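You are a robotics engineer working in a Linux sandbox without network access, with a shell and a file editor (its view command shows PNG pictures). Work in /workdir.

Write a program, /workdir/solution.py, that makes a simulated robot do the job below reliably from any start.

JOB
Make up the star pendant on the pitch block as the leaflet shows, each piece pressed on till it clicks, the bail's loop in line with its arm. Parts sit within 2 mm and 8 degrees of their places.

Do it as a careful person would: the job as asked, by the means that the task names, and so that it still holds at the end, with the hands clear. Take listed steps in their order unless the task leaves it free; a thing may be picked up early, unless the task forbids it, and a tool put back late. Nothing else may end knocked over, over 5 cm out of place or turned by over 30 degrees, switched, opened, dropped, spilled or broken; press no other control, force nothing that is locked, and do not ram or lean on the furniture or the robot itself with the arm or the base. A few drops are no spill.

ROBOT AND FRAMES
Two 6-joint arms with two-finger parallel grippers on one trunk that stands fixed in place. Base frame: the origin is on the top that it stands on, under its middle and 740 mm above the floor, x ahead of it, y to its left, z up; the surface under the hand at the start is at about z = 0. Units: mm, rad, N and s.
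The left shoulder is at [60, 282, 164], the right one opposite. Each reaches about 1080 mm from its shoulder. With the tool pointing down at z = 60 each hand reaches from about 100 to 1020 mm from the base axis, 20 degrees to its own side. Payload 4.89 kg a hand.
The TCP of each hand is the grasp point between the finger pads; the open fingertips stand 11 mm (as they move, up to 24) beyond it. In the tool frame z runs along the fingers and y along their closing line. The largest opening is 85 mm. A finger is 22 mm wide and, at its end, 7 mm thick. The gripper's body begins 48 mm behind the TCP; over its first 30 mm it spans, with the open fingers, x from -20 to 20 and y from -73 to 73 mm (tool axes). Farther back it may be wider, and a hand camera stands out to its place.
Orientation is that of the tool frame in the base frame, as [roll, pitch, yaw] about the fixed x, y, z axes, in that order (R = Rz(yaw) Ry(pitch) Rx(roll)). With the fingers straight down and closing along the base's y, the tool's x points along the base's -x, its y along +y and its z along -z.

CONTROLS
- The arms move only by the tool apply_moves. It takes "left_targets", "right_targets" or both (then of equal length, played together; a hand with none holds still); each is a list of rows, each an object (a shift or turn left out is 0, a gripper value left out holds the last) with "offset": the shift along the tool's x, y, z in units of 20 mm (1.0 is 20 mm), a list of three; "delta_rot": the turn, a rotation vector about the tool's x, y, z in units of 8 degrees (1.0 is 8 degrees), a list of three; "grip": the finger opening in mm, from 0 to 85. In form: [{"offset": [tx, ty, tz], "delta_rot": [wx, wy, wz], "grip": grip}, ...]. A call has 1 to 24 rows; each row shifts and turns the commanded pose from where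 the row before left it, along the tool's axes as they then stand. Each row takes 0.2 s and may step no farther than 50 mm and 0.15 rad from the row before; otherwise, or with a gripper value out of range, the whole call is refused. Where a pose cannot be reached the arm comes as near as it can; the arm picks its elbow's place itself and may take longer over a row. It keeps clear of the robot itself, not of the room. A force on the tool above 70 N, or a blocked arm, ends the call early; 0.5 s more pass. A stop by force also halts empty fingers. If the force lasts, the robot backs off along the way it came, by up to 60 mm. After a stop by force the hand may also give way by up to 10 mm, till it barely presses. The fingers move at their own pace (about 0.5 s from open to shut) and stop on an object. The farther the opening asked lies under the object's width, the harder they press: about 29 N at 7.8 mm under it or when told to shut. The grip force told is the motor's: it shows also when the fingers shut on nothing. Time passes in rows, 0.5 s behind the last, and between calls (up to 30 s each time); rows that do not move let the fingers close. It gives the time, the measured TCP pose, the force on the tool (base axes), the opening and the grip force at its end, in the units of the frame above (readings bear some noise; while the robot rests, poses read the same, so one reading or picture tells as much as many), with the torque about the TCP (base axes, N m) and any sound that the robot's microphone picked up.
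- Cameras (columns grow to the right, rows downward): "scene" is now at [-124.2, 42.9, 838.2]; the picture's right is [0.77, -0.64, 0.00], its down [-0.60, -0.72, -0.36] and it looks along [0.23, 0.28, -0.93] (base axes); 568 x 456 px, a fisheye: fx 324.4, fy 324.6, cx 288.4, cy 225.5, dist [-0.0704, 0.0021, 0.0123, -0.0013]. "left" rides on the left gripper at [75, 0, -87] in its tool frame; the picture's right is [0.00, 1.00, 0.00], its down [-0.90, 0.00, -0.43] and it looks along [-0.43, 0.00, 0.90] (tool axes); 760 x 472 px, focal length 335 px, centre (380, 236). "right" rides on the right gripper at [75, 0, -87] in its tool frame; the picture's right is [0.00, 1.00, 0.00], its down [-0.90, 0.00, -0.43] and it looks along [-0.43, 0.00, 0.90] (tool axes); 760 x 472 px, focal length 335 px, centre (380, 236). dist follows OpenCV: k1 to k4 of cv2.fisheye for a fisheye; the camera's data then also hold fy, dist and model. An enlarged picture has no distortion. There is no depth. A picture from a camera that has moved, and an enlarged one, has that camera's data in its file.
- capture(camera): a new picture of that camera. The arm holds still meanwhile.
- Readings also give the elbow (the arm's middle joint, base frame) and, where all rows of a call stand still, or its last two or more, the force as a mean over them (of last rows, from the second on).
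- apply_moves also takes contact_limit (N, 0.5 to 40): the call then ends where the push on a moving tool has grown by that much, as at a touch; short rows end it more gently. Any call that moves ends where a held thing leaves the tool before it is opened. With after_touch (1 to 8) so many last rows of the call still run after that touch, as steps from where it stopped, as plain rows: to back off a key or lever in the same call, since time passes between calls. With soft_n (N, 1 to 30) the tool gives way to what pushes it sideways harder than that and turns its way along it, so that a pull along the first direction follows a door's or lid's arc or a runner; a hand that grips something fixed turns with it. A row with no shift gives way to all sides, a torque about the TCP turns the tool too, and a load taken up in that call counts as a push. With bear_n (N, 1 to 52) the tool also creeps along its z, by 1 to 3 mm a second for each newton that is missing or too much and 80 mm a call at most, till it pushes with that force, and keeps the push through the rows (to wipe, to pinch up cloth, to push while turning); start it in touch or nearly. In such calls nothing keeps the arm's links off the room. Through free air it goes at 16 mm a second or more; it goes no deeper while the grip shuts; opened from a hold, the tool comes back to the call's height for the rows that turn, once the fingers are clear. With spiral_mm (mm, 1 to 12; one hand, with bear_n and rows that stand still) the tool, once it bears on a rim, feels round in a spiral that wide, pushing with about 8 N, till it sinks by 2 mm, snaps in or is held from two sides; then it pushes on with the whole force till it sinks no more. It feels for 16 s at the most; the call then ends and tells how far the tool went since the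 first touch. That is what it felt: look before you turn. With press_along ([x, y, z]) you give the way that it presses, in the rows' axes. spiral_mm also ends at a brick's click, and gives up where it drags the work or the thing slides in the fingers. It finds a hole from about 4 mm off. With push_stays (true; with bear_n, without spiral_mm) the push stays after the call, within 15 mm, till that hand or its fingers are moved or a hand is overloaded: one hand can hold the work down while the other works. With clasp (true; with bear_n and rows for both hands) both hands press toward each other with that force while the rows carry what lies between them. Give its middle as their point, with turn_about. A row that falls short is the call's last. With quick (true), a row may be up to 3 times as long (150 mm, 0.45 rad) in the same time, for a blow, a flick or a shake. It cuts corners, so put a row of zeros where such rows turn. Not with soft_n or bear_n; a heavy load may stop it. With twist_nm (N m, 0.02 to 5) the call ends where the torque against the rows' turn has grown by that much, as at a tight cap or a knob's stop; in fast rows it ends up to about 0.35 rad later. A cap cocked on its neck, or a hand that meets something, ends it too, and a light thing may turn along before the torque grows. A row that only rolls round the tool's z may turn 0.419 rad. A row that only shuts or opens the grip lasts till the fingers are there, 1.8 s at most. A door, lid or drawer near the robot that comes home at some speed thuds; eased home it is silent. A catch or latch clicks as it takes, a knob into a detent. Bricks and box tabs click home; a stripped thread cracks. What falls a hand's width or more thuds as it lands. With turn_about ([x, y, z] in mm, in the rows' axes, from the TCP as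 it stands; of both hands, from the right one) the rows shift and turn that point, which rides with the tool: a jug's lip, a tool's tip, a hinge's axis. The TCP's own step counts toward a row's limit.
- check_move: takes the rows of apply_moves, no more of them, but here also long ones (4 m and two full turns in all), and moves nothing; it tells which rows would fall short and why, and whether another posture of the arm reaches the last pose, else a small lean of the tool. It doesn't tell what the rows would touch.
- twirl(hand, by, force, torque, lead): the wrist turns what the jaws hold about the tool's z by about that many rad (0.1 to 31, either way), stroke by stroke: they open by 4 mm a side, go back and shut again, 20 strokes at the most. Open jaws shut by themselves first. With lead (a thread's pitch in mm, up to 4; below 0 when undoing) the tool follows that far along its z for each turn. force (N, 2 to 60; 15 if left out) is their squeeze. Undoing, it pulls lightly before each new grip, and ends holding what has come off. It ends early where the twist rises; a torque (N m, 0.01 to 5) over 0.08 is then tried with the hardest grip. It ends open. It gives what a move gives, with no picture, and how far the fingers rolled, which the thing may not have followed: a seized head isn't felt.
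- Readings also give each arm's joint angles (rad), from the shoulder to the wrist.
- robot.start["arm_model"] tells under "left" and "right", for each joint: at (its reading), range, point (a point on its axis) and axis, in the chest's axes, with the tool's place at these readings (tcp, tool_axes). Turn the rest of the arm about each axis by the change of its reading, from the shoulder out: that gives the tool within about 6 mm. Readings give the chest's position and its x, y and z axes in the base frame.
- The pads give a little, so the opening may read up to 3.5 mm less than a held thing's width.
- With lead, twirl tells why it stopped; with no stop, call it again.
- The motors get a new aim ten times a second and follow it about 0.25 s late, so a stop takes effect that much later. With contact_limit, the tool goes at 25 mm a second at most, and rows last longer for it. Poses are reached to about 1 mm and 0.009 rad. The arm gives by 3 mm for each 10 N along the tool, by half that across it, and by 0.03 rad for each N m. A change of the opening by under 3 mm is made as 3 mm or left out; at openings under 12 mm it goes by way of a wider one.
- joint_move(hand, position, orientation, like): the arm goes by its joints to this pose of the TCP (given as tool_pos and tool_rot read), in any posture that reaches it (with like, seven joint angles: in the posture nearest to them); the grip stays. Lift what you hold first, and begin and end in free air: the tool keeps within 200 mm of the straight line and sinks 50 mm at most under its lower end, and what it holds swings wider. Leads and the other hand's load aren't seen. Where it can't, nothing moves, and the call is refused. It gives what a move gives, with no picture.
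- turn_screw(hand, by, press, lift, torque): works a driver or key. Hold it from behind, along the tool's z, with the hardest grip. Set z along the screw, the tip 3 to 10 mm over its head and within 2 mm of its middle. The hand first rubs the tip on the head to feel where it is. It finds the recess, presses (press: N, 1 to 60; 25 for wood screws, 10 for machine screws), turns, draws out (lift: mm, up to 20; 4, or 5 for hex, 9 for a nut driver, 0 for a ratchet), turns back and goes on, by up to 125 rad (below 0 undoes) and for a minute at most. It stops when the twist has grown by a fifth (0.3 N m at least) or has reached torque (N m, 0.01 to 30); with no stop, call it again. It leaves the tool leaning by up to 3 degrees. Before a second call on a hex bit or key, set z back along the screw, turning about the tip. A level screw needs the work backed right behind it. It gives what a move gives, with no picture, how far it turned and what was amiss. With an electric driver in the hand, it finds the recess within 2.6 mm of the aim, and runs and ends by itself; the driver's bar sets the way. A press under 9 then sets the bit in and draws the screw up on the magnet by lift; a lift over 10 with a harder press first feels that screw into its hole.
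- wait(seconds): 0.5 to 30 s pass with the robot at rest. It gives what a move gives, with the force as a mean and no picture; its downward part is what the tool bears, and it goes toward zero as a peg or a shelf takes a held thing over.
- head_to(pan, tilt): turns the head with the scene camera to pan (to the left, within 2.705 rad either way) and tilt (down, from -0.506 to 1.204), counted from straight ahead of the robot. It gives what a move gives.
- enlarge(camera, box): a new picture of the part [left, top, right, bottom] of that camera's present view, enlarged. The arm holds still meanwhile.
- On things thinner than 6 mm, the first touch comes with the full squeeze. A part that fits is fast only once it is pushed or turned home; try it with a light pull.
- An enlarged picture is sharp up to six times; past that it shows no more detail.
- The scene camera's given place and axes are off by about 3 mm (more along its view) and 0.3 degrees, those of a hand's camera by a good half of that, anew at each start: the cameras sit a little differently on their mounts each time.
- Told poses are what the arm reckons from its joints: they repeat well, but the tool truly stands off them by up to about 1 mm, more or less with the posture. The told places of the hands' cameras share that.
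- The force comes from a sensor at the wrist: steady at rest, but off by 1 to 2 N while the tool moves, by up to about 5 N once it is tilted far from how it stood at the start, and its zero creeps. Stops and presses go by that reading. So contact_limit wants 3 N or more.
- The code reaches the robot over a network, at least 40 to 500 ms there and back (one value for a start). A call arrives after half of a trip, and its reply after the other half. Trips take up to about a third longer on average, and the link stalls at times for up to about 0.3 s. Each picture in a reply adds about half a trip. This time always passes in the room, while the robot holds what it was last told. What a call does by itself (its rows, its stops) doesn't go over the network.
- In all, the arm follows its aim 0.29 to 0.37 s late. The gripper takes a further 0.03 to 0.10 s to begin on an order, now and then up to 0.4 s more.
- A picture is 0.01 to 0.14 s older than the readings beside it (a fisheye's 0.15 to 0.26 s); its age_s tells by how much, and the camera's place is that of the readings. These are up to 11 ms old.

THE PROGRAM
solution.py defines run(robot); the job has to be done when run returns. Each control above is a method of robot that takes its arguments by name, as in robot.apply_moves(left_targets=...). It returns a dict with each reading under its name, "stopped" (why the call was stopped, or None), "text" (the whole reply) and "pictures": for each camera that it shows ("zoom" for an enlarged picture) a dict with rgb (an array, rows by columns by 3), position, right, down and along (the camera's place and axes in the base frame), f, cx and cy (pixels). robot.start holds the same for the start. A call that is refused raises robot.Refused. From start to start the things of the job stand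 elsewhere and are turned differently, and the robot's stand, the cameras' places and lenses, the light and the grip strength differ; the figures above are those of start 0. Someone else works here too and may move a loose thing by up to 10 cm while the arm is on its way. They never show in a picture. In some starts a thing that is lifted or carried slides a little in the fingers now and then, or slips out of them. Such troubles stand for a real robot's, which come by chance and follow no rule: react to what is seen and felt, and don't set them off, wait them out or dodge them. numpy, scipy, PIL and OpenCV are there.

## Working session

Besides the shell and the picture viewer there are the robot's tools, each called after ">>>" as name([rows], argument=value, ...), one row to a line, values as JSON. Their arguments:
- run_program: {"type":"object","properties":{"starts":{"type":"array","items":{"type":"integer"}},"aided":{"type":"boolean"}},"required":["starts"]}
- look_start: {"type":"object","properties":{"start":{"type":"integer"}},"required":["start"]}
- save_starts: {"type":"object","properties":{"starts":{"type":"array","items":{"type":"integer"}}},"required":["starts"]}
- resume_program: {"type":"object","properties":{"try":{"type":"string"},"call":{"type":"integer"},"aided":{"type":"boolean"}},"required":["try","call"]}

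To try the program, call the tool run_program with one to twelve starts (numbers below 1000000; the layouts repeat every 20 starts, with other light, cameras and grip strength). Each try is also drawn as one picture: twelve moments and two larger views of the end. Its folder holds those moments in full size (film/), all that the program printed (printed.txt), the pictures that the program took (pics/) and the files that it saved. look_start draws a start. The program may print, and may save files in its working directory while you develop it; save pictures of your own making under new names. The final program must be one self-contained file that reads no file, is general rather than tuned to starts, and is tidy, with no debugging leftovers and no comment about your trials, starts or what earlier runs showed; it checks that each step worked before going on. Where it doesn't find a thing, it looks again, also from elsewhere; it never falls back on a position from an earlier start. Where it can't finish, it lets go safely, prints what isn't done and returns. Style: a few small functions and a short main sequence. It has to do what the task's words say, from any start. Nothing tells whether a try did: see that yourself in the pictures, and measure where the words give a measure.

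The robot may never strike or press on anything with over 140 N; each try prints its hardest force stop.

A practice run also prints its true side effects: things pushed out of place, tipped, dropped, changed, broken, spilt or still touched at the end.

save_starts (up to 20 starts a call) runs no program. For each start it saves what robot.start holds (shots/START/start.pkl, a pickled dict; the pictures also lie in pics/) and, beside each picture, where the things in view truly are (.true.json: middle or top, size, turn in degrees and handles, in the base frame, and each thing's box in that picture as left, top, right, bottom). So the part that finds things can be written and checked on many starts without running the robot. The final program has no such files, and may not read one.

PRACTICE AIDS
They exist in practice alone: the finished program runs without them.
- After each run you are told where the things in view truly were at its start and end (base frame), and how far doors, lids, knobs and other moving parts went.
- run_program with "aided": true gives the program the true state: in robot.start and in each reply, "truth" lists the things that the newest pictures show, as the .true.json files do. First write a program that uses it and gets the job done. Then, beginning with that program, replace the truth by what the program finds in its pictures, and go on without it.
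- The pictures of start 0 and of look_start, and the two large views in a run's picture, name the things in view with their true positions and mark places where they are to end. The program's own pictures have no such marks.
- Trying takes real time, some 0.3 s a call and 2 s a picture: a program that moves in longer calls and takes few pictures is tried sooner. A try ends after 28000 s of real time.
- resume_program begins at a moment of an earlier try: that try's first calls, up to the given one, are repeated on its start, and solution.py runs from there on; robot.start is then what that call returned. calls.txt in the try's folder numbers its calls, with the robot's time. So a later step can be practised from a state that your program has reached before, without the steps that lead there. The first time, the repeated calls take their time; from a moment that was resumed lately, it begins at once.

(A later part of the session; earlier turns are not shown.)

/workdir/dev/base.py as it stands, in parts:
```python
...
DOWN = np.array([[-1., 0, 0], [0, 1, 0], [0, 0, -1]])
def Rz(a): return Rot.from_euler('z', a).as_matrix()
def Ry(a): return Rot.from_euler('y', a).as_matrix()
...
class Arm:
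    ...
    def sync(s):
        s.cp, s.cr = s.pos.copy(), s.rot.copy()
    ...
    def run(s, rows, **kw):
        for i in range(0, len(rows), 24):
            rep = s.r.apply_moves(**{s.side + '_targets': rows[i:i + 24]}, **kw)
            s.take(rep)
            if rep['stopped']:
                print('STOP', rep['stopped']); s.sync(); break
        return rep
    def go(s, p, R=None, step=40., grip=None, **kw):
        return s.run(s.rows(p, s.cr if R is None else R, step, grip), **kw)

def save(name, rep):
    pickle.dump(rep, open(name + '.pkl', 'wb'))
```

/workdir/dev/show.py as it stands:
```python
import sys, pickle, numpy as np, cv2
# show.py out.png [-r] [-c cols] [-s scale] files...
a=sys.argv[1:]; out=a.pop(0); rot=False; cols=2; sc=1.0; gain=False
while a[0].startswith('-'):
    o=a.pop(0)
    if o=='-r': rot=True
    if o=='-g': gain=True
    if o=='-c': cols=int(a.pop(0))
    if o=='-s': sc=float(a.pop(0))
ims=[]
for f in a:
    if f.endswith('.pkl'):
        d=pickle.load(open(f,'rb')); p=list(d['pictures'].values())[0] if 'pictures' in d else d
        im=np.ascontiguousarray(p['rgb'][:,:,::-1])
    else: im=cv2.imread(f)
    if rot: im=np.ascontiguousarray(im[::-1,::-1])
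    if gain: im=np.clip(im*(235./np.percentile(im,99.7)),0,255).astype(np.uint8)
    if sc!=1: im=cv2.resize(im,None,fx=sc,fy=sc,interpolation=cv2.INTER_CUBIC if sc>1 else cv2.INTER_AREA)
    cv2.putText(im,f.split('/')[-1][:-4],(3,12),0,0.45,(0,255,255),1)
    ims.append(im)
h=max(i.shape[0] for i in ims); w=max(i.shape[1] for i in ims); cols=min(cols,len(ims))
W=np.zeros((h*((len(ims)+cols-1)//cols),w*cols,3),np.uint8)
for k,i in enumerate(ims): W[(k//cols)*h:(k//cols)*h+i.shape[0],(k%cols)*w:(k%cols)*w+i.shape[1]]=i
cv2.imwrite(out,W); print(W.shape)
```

View /workdir/pics/m0.png

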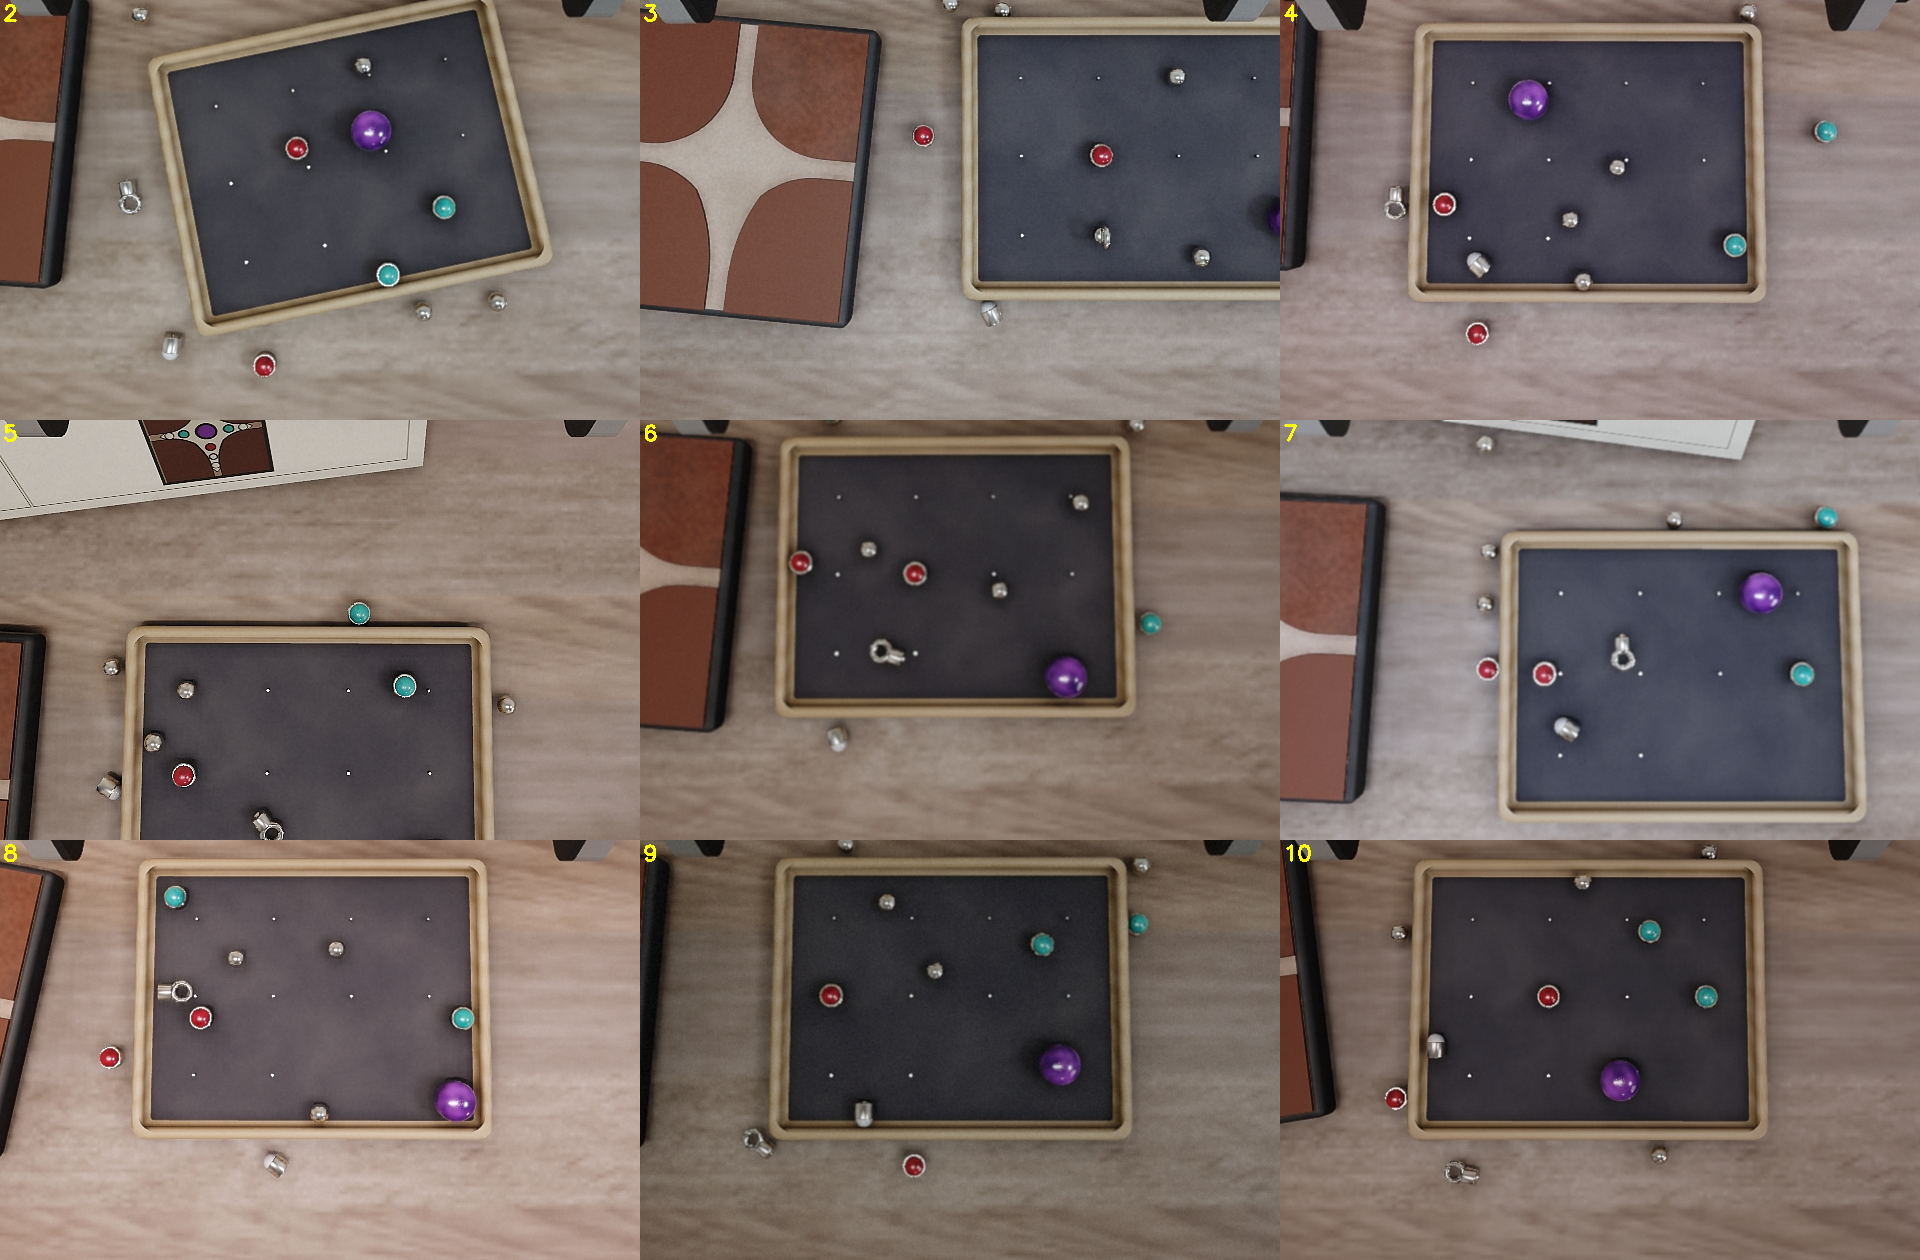

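View /workdir/pics/m1.png

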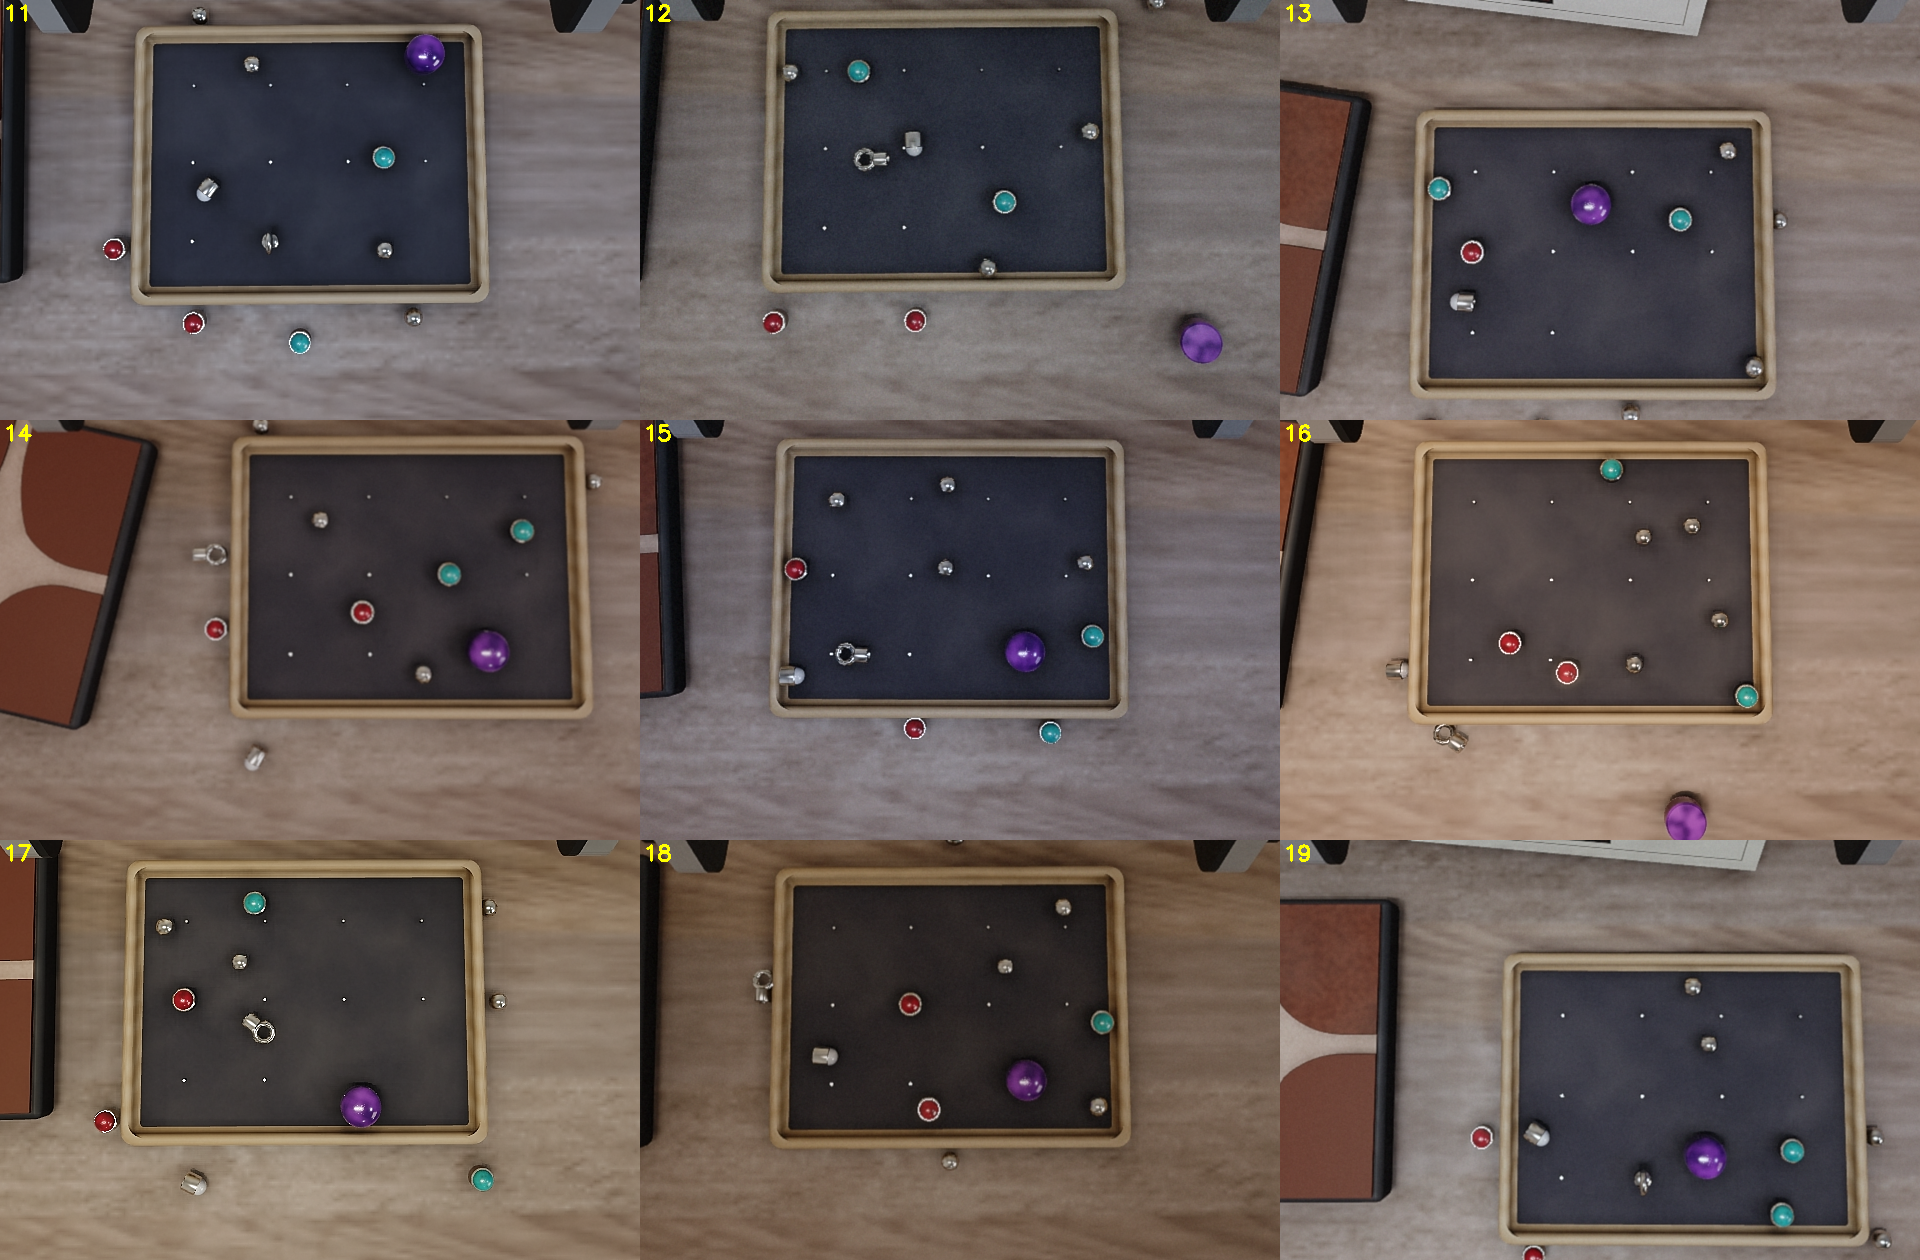

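```bash
cd /workdir; cat >> dev/base.py <<'EOF'

def cam_nom(A):
    al = np.array([-0.43, 0, 0.903]); al /= np.linalg.norm(al)
    rt = np.array([0., 1, 0]); dn = np.cross(al, rt)
    return A.pos + A.rot @ [75, 0, -87], A.rot @ np.column_stack([rt, dn, al])

def zoom_at(robot, A, p, mag=6.):
    c, M = cam_nom(A)
    q = M.T @ (np.array(p, float) - c)
    u, v = 380 + 335.4 * q[0] / q[2], 236 + 335.4 * q[1] / q[2]
    w, h = 380 / mag, 236 / mag
    u, v = np.clip(u, w, 760 - w), np.clip(v, h, 472 - h)
    return robot.enlarge(camera=A.side, box=[int(round(x)) for x in (u - w, v - h, u + w, v + h)])

def still(A, n=2): return A.run([{}] * n)
EOF
cat > dev/e3.py <<'EOF'
def run(robot):
    L, R = Arm(robot, 'left'), Arm(robot, 'right')
    for A in (L, R): A.go([A.cp[0], A.cp[1], 390], DOWN)
    L.go([400, 480, 390])
    R.go([330, -80, 390])
    P = {'moon': [210, -65, 5], 'ball': [218, -121, 4], 'garn': [207, 31, 6], 'bail': [292, -65, 9], 'amet': [267, -126, 15], 'ballt': [303, -96, 10]}
    for n, p in P.items():
        p = np.array(p, float)
        R.go(p + [70, 0, 45], DOWN); still(R)
        save(n + '_top', zoom_at(robot, R, p))
        Rt = Ry(np.radians(-30)) @ DOWN
        if n == 'moon': Rt = Rz(np.radians(-57)) @ Rt
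        R.go(p + [0, 0, 60], Rt)
        R.go(p + [0, 0, 25] - Rt[:, 2] * 25, Rt); still(R)
        save(n + '_side', zoom_at(robot, R, p))
        R.go(p + [0, 0, 70], DOWN)
    R.go([350, 141, 100], DOWN)
    R.go([380, 343, 100], DOWN); still(R)
    save('star_top', zoom_at(robot, R, [305, 343, 15], 2.))
    save('star_topz', zoom_at(robot, R, [305, 343, 15], 6.))
    Rt = Ry(np.radians(-35)) @ DOWN
    R.go([280, 343, 70], Rt); still(R)
    save('star_side', zoom_at(robot, R, [305, 343, 15], 6.))
    R.go([290, 141, 90], Rt); still(R)
    save('block_side', zoom_at(robot, R, [312, 141, 24], 4.))
    R.go([300, -80, 150], DOWN)
    # fingers seen by both cameras
    R.go([300, -80, 150], DOWN, grip=10); still(R, 4)
    print(R.rep['text'])
    save('fing_own', zoom_at(robot, R, R.pos + [0, 0, -15], 4.))
    Rl = Rz(np.radians(-90)) @ Ry(np.radians(-45)) @ DOWN
    L.go([300, 300, 300], Rl)
    L.go([300, 60, 110], Rl); still(L)
    print(L.rep['text'])
    save('fing_side', zoom_at(robot, L, R.pos + [0, 0, -10], 5.))
    save('fing_side0', robot.capture(camera='left'))
EOF
cat dev/base.py dev/e3.py > solution.py
```

```text
(no output)
```

>>> run_program(starts=[0])

```text
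start 0: the program ran to its end; ended at 91 s after 72 calls; force stops 1, the hardest at 70 N; side effects: none; picture: runs/007_start0/film.png
truly, at the start (base frame, mm): pitch block middle [312.0, 141.0, 12.0], turned -87.0 degrees; big silver star middle [303.0, 343.0, 17.0], turned -91.0 degrees; amethyst middle [267.0, -126.0, 15.0], turned 76.0 degrees; drilled silver ball middle [384.0, -114.0, 4.0], turned 116.0 degrees; drilled silver ball middle [385.0, -72.0, 4.0], turned -29.0 degrees; leaflet middle [535.0, 170.0, 133.0], turned -89.0 degrees; stone tray middle [303.0, -75.0, 7.0], turned -90.0 degrees
truly, at the end (base frame, mm): pitch block middle [312.0, 141.0, 12.0], turned -87.0 degrees; big silver star middle [303.0, 343.0, 17.0], turned -91.0 degrees; amethyst middle [267.0, -126.0, 15.0], turned 76.0 degrees; garnet setting middle [303.0, -12.0, 12.0], turned -90.0 degrees; garnet setting middle [207.0, 31.0, 6.0], turned -179.0 degrees; turquoise setting middle [349.0, -80.0, 12.0], turned -174.0 degrees; turquoise setting middle [303.0, -138.0, 12.0], turned -90.0 degrees; moonstone setting middle [210.0, -65.0, 5.0], turned -147.0 degrees; drilled silver ball middle [218.0, -121.0, 4.0], turned -137.0 degrees; drilled silver ball middle [384.0, -114.0, 4.0], turned 116.0 degrees; drilled silver ball middle [385.0, -72.0, 4.0], turned -29.0 degrees; drilled silver ball middle [303.0, -96.0, 10.0], turned -25.0 degrees; bail middle [292.0, -65.0, 9.0], turned -121.0 degrees; leaflet middle [535.0, 170.0, 133.0], turned -89.0 degrees; stone tray middle [303.0, -75.0, 7.0], turned -90.0 degrees; plate tray middle [304.0, 343.0, 7.0], turned -91.0 degrees
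time_s: 82.7
left_tool_pos: [400.2, 479.9, 389.7]
left_tool_rot: [3.142, 0.002, -3.141]
left_ft_force: [0.7, 0.0, -0.6]
left_mean force: [0.85, -0.1, -0.62]
left_torque: [0.03, 0.07, -0.02]
left_width: 85.3
left_gripper_force: 0.0
left_joint angles: [-0.572, -0.401, 0.0, 1.777, 1.375, 1.571, -0.572]
left_elbow: [-76.1, 324.1, 554.9]
right_tool_pos: [368.3, 117.0, 140.8]
right_tool_rot: [-3.141, -0.358, -3.14]
right_ft_force: [1.3, -0.4, -1.5]
right_mean force: [1.49, -0.46, -1.42]
right_torque: [0.04, 0.22, -0.03]
right_width: 9.1
right_gripper_force: 0.0
right_joint angles: [0.737, 0.469, 0.0, 1.489, 1.689, 1.333, 0.702]
right_elbow: [198.0, -284.9, 543.0]
right joints allow a turn about the tool's z of: [2.269, -3.665]
chest position: [0.1, 0.0, 164.1]
chest axes: [[1.0, 0.0, 0.0], [0.0, 1.0, 0.0], [0.0, 0.0, 1.0]]
head pan, tilt: [0.876, 1.201]
STOP stopped in row 8 (left hand): the force on the tool passed its limit at 70 N (the readings are from after the stop); the commanded pose is now the measured one
time_s: 90.2
left_tool_pos: [300.6, 104.3, 147.0]
left_tool_rot: [3.11, 0.777, 1.573]
left_ft_force: [2.1, 0.1, 1.1]
left_mean force: [2.42, 0.01, 0.95]
left_torque: [0.06, 0.18, -0.25]
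left_width: 85.3
left_gripper_force: 0.1
left_joint angles: [0.052, -0.4, 0.0, 2.646, 2.342, 0.798, -1.466]
left_elbow: [-105.1, 421.9, 555.9]
right_tool_pos: [373.7, 110.9, 134.1]
right_tool_rot: [-3.136, -0.372, 3.124]
right_ft_force: [1.4, -0.9, -1.3]
right_mean force: [1.43, -0.77, -1.22]
right_torque: [0.12, 0.22, -0.05]
right_width: 9.1
right_gripper_force: 0.1
right_joint angles: [0.721, 0.478, 0.0, 1.497, 1.689, 1.328, 0.702]
right_elbow: [202.1, -286.1, 541.9]
left joints allow a turn about the tool's z of: [1.571, -4.538]
chest position: [0.1, 0.0, 164.1]
chest axes: [[1.0, 0.0, 0.0], [0.0, 1.0, 0.0], [0.0, 0.0, 1.0]]
head pan, tilt: [0.876, 1.201]
stops so far: 1, the hardest at 70 N
```

```bash
cd /workdir; R=runs/007_start0; python3 -c "
import pickle,glob,os
for f in sorted(glob.glob('$R/*.pkl'),key=os.path.getmtime):
    d=pickle.load(open(f,'rb')); print(f.split('/')[-1],d['time_s'],d['right_tool_pos'],d['right_tool_rot'],d['right_joint angles'])
"; python3 dev/show.py pics/a.png -r -g -c 3 -s 0.85 $R/{moon,ball,garn,bail,amet,ballt}_{top,side}.pkl
```

```text
(1604, 1938, 3)Traceback (most recent call last):
  File "<string>", line 4, in <module>
    d=pickle.load(open(f,'rb')); print(f.split('/')[-1],d['time_s'],d['right_tool_pos'],d['right_tool_rot'],d['right_joint angles'])
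                                                        ~^^^^^^^^^^
KeyError: 'time_s'
```

View /workdir/pics/a.png

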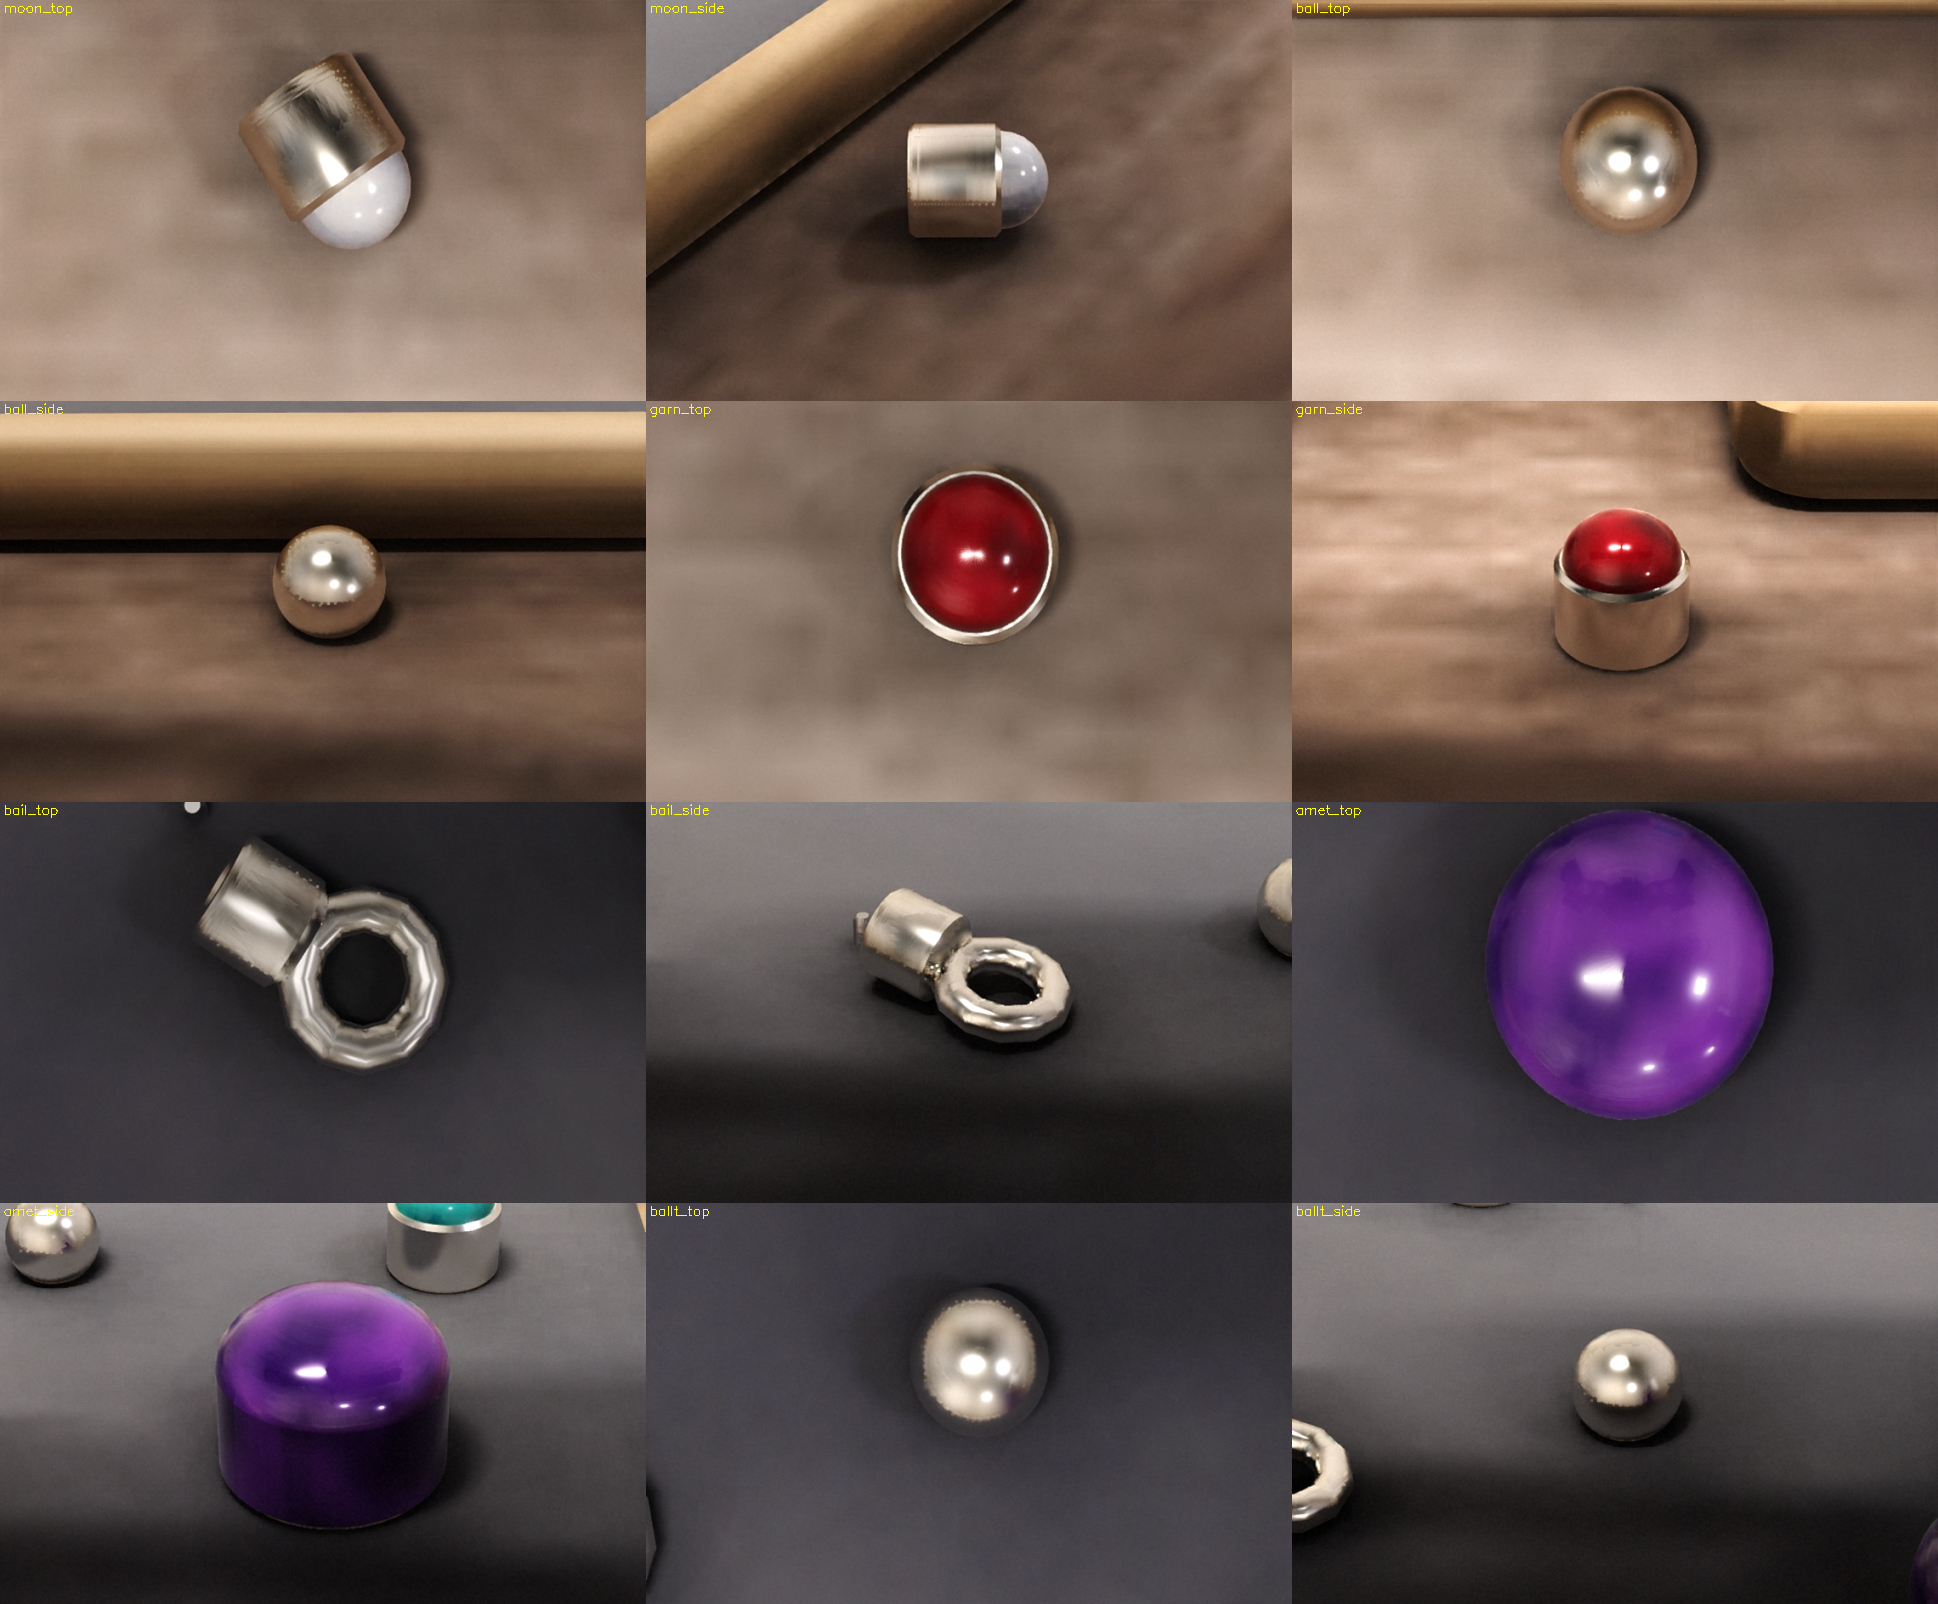

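```bash
cd /workdir; R=runs/007_start0; python3 -c "
import pickle,glob,os
for n in ['ballt_side','star_top','star_topz','star_side','block_side','fing_own','fing_side']:
    d=pickle.load(open('$R/'+n+'.pkl','rb')); p=d['pictures']['zoom']; print(n,list(d.keys()),p['position'],p['along'],p['f'],p['cx'],p['cy'],p['rgb'].shape)
"; python3 dev/show.py pics/a.png -r -g -c 3 -s 0.85 $R/{star_top,star_topz,star_side,block_side,fing_own,fing_side0}.pkl; tail -25 $R/calls.txt | tr '\n' ';'
```

```text
ballt_side ['stopped', 'text', '5.97 times; it has an f, cx and cy of its own', 'pictures'] [180.3 -96.9  94.1] [ 0.8234  0.0026 -0.5674] 2003.6 377.0 245.0 (472, 760, 3)
star_top ['stopped', 'text', '2.00 times; it has an f, cx and cy of its own', 'pictures'] [302.9 342.6 186.7] [ 4.288e-01 -1.000e-04 -9.034e-01] 670.7 380.0 472.0 (472, 760, 3)
star_topz ['stopped', 'text', '5.98 times; it has an f, cx and cy of its own', 'pictures'] [302.9 342.6 186.7] [ 4.288e-01 -2.000e-04 -9.034e-01] 2006.8 383.0 1175.5 (472, 760, 3)
star_side ['stopped', 'text', '5.97 times; it has an f, cx and cy of its own', 'pictures'] [242.5 342.5 153.1] [ 6.404e-01 -2.000e-04 -7.681e-01] 2003.6 383.0 800.6 (472, 760, 3)
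block_side ['stopped', 'text', '4.00 times; it has an f, cx and cy of its own', 'pictures'] [242.7 337.1 153.7] [ 6.399e-01 -2.000e-04 -7.684e-01] 1341.4 1520.0 520.0 (472, 760, 3)
fing_own ['stopped', 'text', '4.00 times; it has an f, cx and cy of its own', 'pictures'] [327.7 116.4 248.1] [ 8.650e-02 -5.000e-04 -9.963e-01] 1341.4 380.0 -72.0 (472, 760, 3)
fing_side ['stopped', 'text', '5.00 times; it has an f, cx and cy of its own', 'pictures'] [297.7 218.8 157.4] [ 0.029  -0.9396 -0.3412] 1676.8 -685.0 81.0 (472, 760, 3)
(802, 1938, 3)
48 61.0 s apply_moves;49 62.1 s apply_moves;50 63.4 s apply_moves;51 63.6 s enlarge;52 65.4 s apply_moves;53 67.7 s apply_moves;54 69.8 s apply_moves;55 71.1 s apply_moves;56 71.3 s enlarge;57 71.6 s enlarge;58 73.2 s apply_moves;59 74.5 s apply_moves;60 74.7 s enlarge;61 75.9 s apply_moves;62 77.2 s apply_moves;63 77.4 s enlarge;64 79.6 s apply_moves;65 81.0 s apply_moves;66 82.7 s apply_moves;67 82.9 s enlarge;68 86.5 s apply_moves;69 88.9 s apply_moves;70 90.2 s apply_moves;71 90.4 s enlarge;72 90.7 s capture;
```

View /workdir/pics/a.png

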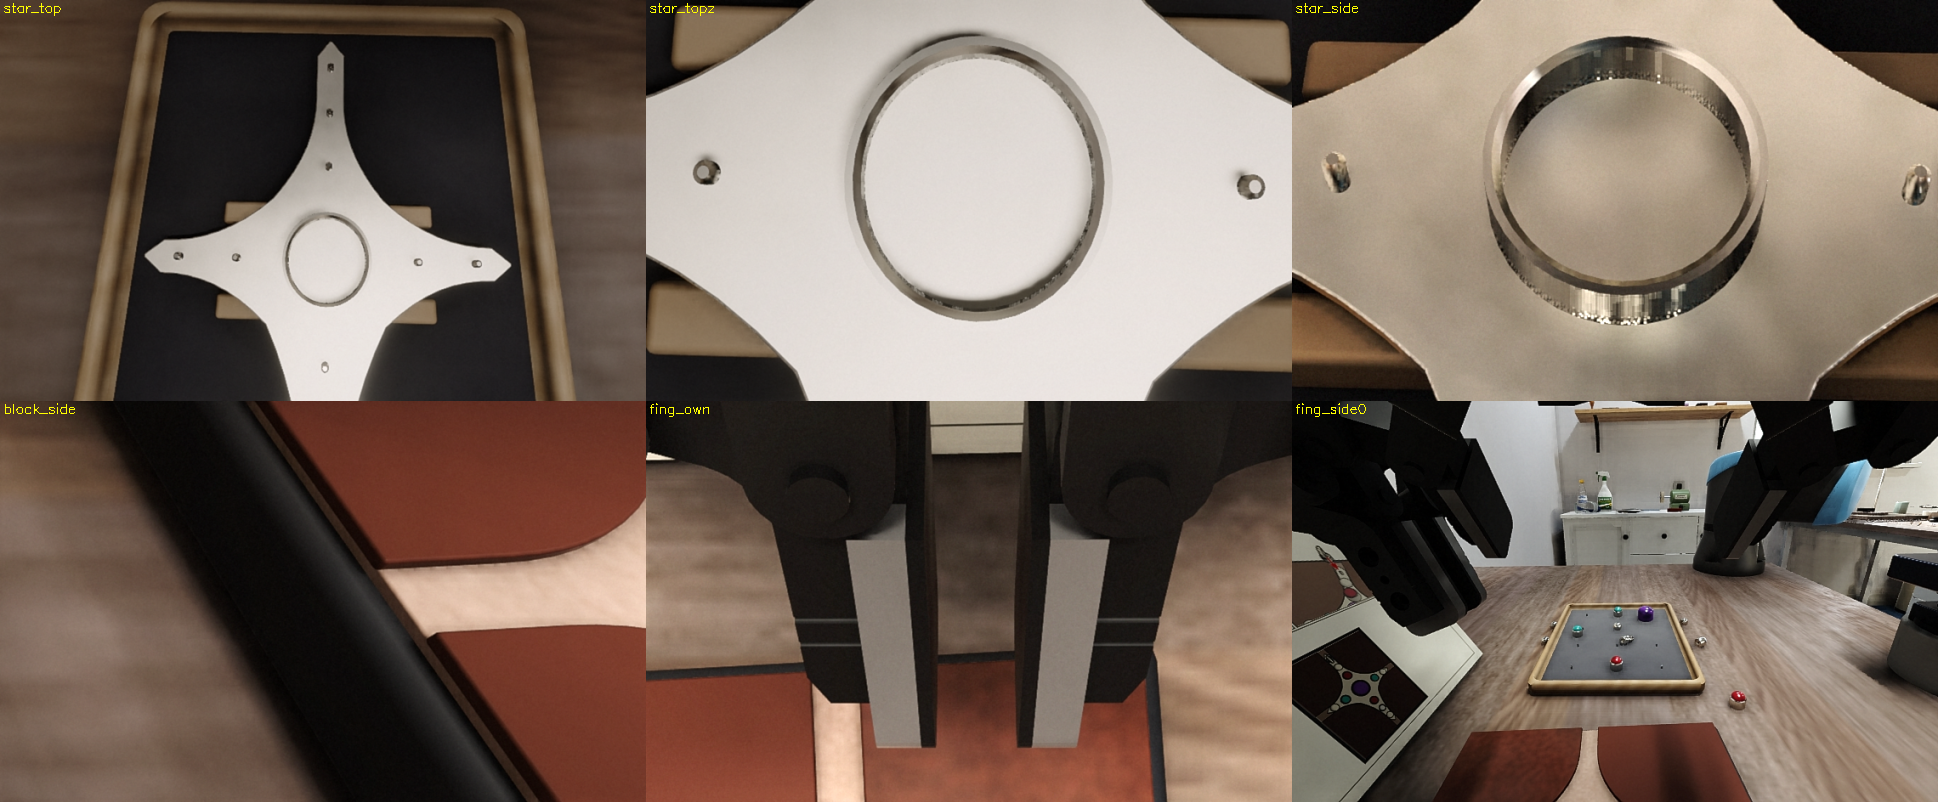

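```bash
cd /workdir; python3 - <<'EOF'
s=open('dev/base.py').read()
s=s.replace("""                print('STOP', rep['stopped']); s.sync(); break
""","""                print('STOP', rep['stopped']); s.sync(); break
        else:
            if not kw and np.linalg.norm(s.pos - s.cp) > 4:
                print('SHORT', s.cp, s.pos, rep['text'].split('head pan')[1]); s.sync()
""")
s=s.replace("""def save(name, rep):
""","""def save(name, rep, A=None):
    if A is not None: rep = dict(rep, tool=(A.pos, A.rot), joints=A.rep[A.side + '_joint angles'], cmd=(A.cp, A.cr))
""")
open('dev/base.py','w').write(s)
EOF
cat > dev/e4.py <<'EOF'
def view(A, p, yaw, tilt, dist, off=20):
    """camera looks at p; the ray lies `off` deg toward the fingers from the tool axis"""
    Rt = Rz(np.radians(yaw)) @ Ry(np.radians(tilt)) @ DOWN
    ray = Rt @ [-np.sin(np.radians(off)), 0, np.cos(np.radians(off))]
    A.go(np.array(p) - ray * dist - Rt @ [75, 0, -87], Rt)
    still(A, 1)

def run(robot):
    T = {t['name']: np.array(t['centre']) for t in robot.start['truth']}
    L, R = Arm(robot, 'left'), Arm(robot, 'right')
    for A in (L, R): A.go([A.cp[0], A.cp[1], 390], DOWN)
    L.go([350, 600, 420])
    R.go([330, -80, 390])
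    b = T['pitch block'] + [0, 0, 12]; s = T['big silver star']
    V = [(0, 15, 230, 15), (0, 0, 200, 15), (0, -15, 200, 15), (45, 0, 200, 15), (90, 0, 200, 15), (90, 15, 230, 15), (90, -20, 200, 15), (-45, 0, 200, 15), (-90, 0, 200, 15), (-90, 15, 230, 15), (0, 0, 180, 0), (0, 0, 300, 30), (0, 0, 170, 25)]
    for k, v in enumerate(V):
        view(R, b, *v)
        save(f'b{k}', zoom_at(robot, R, b, v[2] / 130), R)
    for k, v in enumerate([V[0], V[1], V[2], V[3], V[4], V[7], V[8]]):
        view(R, s, *v)
        save(f's{k}', zoom_at(robot, R, s, v[2] / 115), R)
    R.go([300, -150, 200], DOWN)
    for g in (85, 50, 25, 12, 0):
        R.run([{'grip': g}] * 4)
        print(g, R.width)
        save(f'f{g}', zoom_at(robot, R, R.pos + [0, 0, -8], 2.2 if g > 30 else 5), R)
    R.run([{'grip': 20}] * 3)
    # touch the table
    R.go([300, -250, 40])
    for lim in (3, 10):
        rep = R.go([300, -250, 15], step=2, contact_limit=lim); print(rep['text'][rep['text'].index('right_tool'):])
        rep = still(R, 3); print(R.pos, R.force, rep['right_mean force'])
        R.go([300, -250, 32])
    R.go([300, -250, 100])
EOF
cat dev/base.py dev/e4.py > solution.py
```

```text
(no output)
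```

>>> run_program(starts=[0,1], aided=true)

```text
start 0: the program ran to its end; ended at 237 s after 108 calls; force stops 0; side effects: none; picture: runs/008_start0/film.png
truly, at the start (base frame, mm): pitch block middle [312.0, 141.0, 12.0], turned -87.0 degrees; big silver star middle [303.0, 343.0, 17.0], turned -91.0 degrees; amethyst middle [267.0, -126.0, 15.0], turned 76.0 degrees; drilled silver ball middle [384.0, -114.0, 4.0], turned 116.0 degrees; drilled silver ball middle [385.0, -72.0, 4.0], turned -29.0 degrees; leaflet middle [535.0, 170.0, 133.0], turned -89.0 degrees; stone tray middle [303.0, -75.0, 7.0], turned -90.0 degrees
truly, at the end (base frame, mm): pitch block middle [312.0, 141.0, 12.0], turned -87.0 degrees; big silver star middle [303.0, 343.0, 17.0], turned -91.0 degrees; plate tray middle [304.0, 343.0, 7.0], turned -91.0 degrees; leaflet middle [535.0, 170.0, 133.0], turned -89.0 degrees; stone tray middle [303.0, -75.0, 7.0], turned -90.0 degrees
SHORT [326.23619098 343.         123.18516526] [331.5 343.  127.9] , tilt: [0.876, 1.201]
SHORT [297.9616939  343.         125.58096225] [331.3 343.  127.8] , tilt: [0.876, 1.201]
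SHORT [319.43046821 359.43046821 123.18516526] [330.4 343.8 127.8] , tilt: [0.876, 1.201]
SHORT [303.         366.23619098 123.18516526] [330.5 343.8 127.8] , tilt: [0.876, 1.201]
SHORT [319.43046821 326.56953179 123.18516526] [330.4 343.8 127.8] , tilt: [0.876, 1.201]
SHORT [303.         319.76380902 123.18516526] [330.4 343.8 127.8] , tilt: [0.876, 1.201]
SHORT [ 300. -150.  200.] [330.4 343.8 127.8] , tilt: [0.876, 1.201]
85 85.3
50 49.9
25 25.2
12 12.0
0 0.0
SHORT [ 300. -250.   40.] [330.8 344.3 127.6] , tilt: [0.876, 1.201]
right_tool_pos: [330.8, 344.3, 127.6]
right_tool_rot: [3.138, -0.056, -3.098]
right_ft_force: [1.0, -0.3, -0.4]
right_torque: [0.06, 0.11, 0.0]
right_width: 20.0
right_gripper_force: 0.0
right_joint angles: [1.049, 0.848, 0.0, 0.909, 1.731, 1.522, 1.005]
right_elbow: [213.0, -140.0, 444.8]
right joints allow a turn about the tool's z of: [1.92, -4.014]
chest position: [0.1, 0.0, 164.1]
chest axes: [[1.0, 0.0, 0.0], [0.0, 1.0, 0.0], [0.0, 0.0, 1.0]]
head pan, tilt: [0.876, 1.201]
SHORT [ 300. -250.   15.] [330.8 344.3 127.6] , tilt: [0.876, 1.201]
[330.8 344.3 127.6] [ 1.1 -0.3 -0.4] [0.83, -0.26, -0.36]
SHORT [ 300. -250.   32.] [330.8 344.3 127.6] , tilt: [0.876, 1.201]
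right_tool_pos: [330.8, 344.3, 127.6]
right_tool_rot: [3.138, -0.056, -3.098]
right_ft_force: [0.8, -0.4, -0.4]
right_torque: [0.07, 0.1, 0.0]
right_width: 20.0
right_gripper_force: 0.0
right_joint angles: [1.049, 0.848, 0.0, 0.909, 1.731, 1.522, 1.005]
right_elbow: [213.0, -140.0, 444.8]
right joints allow a turn about the tool's z of: [1.92, -4.014]
chest position: [0.1, 0.0, 164.1]
chest axes: [[1.0, 0.0, 0.0], [0.0, 1.0, 0.0], [0.0, 0.0, 1.0]]
head pan, tilt: [0.876, 1.201]
SHORT [ 300. -250.   15.] [330.8 344.3 127.6] , tilt: [0.876, 1.201]
[330.8 344.3 127.6] [ 0.7 -0.2 -0.5] [0.82, -0.27, -0.36]
SHORT [ 300. -250.   32.] [330.8 344.3 127.6] , tilt: [0.876, 1.201]
SHORT [ 300. -250.  100.] [330.8 344.3 127.6] , tilt: [0.876, 1.201]

start 1: the program ran to its end; ended at 103 s after 84 calls; force stops 0; side effects: none; picture: runs/008_start1/film.png
truly, at the start (base frame, mm): pitch block middle [303.0, 115.0, 12.0], turned -83.0 degrees; big silver star middle [300.0, 307.0, 17.0], turned -90.0 degrees; leaflet middle [543.0, 162.0, 133.0], turned -78.0 degrees; plate tray middle [301.0, 307.0, 7.0], turned -90.0 degrees; stone tray middle [303.0, -75.0, 7.0], turned -90.0 degrees
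truly, at the end (base frame, mm): pitch block middle [303.0, 115.0, 12.0], turned -83.0 degrees; big silver star middle [300.0, 307.0, 17.0], turned -90.0 degrees; amethyst middle [362.0, -21.0, 15.0], turned -33.0 degrees; garnet setting middle [314.0, -54.0, 12.0], turned 81.0 degrees; turquoise setting middle [242.0, -134.0, 12.0], turned 116.0 degrees; turquoise setting middle [274.0, -93.0, 12.0], turned 86.0 degrees; drilled silver ball middle [283.0, -80.0, 11.0], turned 111.0 degrees; drilled silver ball middle [357.0, -179.0, 4.0], turned -176.0 degrees; drilled silver ball middle [363.0, -85.0, 10.0], turned 158.0 degrees; drilled silver ball middle [274.0, -137.0, 10.0], turned -69.0 degrees; bail middle [277.0, -42.0, 9.0], turned 128.0 degrees; stone tray middle [303.0, -75.0, 7.0], turned -90.0 degrees
SHORT [323.23619098 307.         123.18516526] [330.8 307.8 130.3] , tilt: [0.298, 0.801]
SHORT [294.9616939  307.         125.58096225] [329.9 307.4 129.9] , tilt: [0.298, 0.801]
SHORT [316.43046821 323.43046821 123.18516526] [329.8 307.5 129.9] , tilt: [0.298, 0.801]
SHORT [300.         330.23619098 123.18516526] [329.9 307.5 129.9] , tilt: [0.298, 0.801]
SHORT [316.43046821 290.56953179 123.18516526] [329.9 307.5 129.9] , tilt: [0.298, 0.801]
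SHORT [300.         283.76380902 123.18516526] [329.8 307.5 129.9] , tilt: [0.298, 0.801]
85 85.3
50 50.0
25 25.2
12 12.0
0 0.0
STOP stopped in row 10 (right hand): the force on the tool changed by as much as was asked; the commanded pose now lies on the row's line, as far along as the tool got
right_tool_pos: [299.7, -249.3, 24.2]
right_tool_rot: [3.138, -0.002, -3.141]
right_ft_force: [0.4, 0.1, 0.6]
right_torque: [-0.05, 0.01, 0.0]
right_width: 19.9
right_gripper_force: 0.0
right_joint angles: [0.143, -0.162, 0.0, 2.676, 2.512, 1.567, 0.143]
right_elbow: [-8.9, -423.0, 583.1]
right joints allow a turn about the tool's z of: [2.793, -3.142]
chest position: [0.1, 0.2, 163.8]
chest axes: [[1.0, 0.0, 0.0], [0.0, 1.0, 0.0], [0.0, 0.0, 1.0]]
head pan, tilt: [0.298, 0.801]
stopped in row 10 (right hand): the force on the tool changed by as much as was asked; the commanded pose now lies on the row's line, as far along as the tool got
[ 299.7 -249.3   24.2] [ 0.3 -0.2  0.9] [0.28, -0.02, 0.56]
STOP stopped in row 6 (right hand): the force on the tool changed by as much as was asked; the commanded pose now lies on the row's line, as far along as the tool got
right_tool_pos: [299.8, -250.0, 24.5]
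right_tool_rot: [3.138, -0.002, -3.141]
right_ft_force: [-0.3, 0.4, 0.7]
right_torque: [-0.08, -0.07, 0.0]
right_width: 19.9
right_gripper_force: 0.1
right_joint angles: [0.141, -0.164, 0.0, 2.676, 2.512, 1.567, 0.141]
right_elbow: [-8.9, -423.2, 583.0]
right joints allow a turn about the tool's z of: [2.793, -3.142]
chest position: [0.1, 0.2, 163.8]
chest axes: [[1.0, 0.0, 0.0], [0.0, 1.0, 0.0], [0.0, 0.0, 1.0]]
head pan, tilt: [0.298, 0.801]
stopped in row 6 (right hand): the force on the tool changed by as much as was asked; the commanded pose now lies on the row's line, as far along as the tool got
[ 299.8 -250.    24.5] [ 0.  -0.2  0.6] [0.06, -0.01, 0.75]
```

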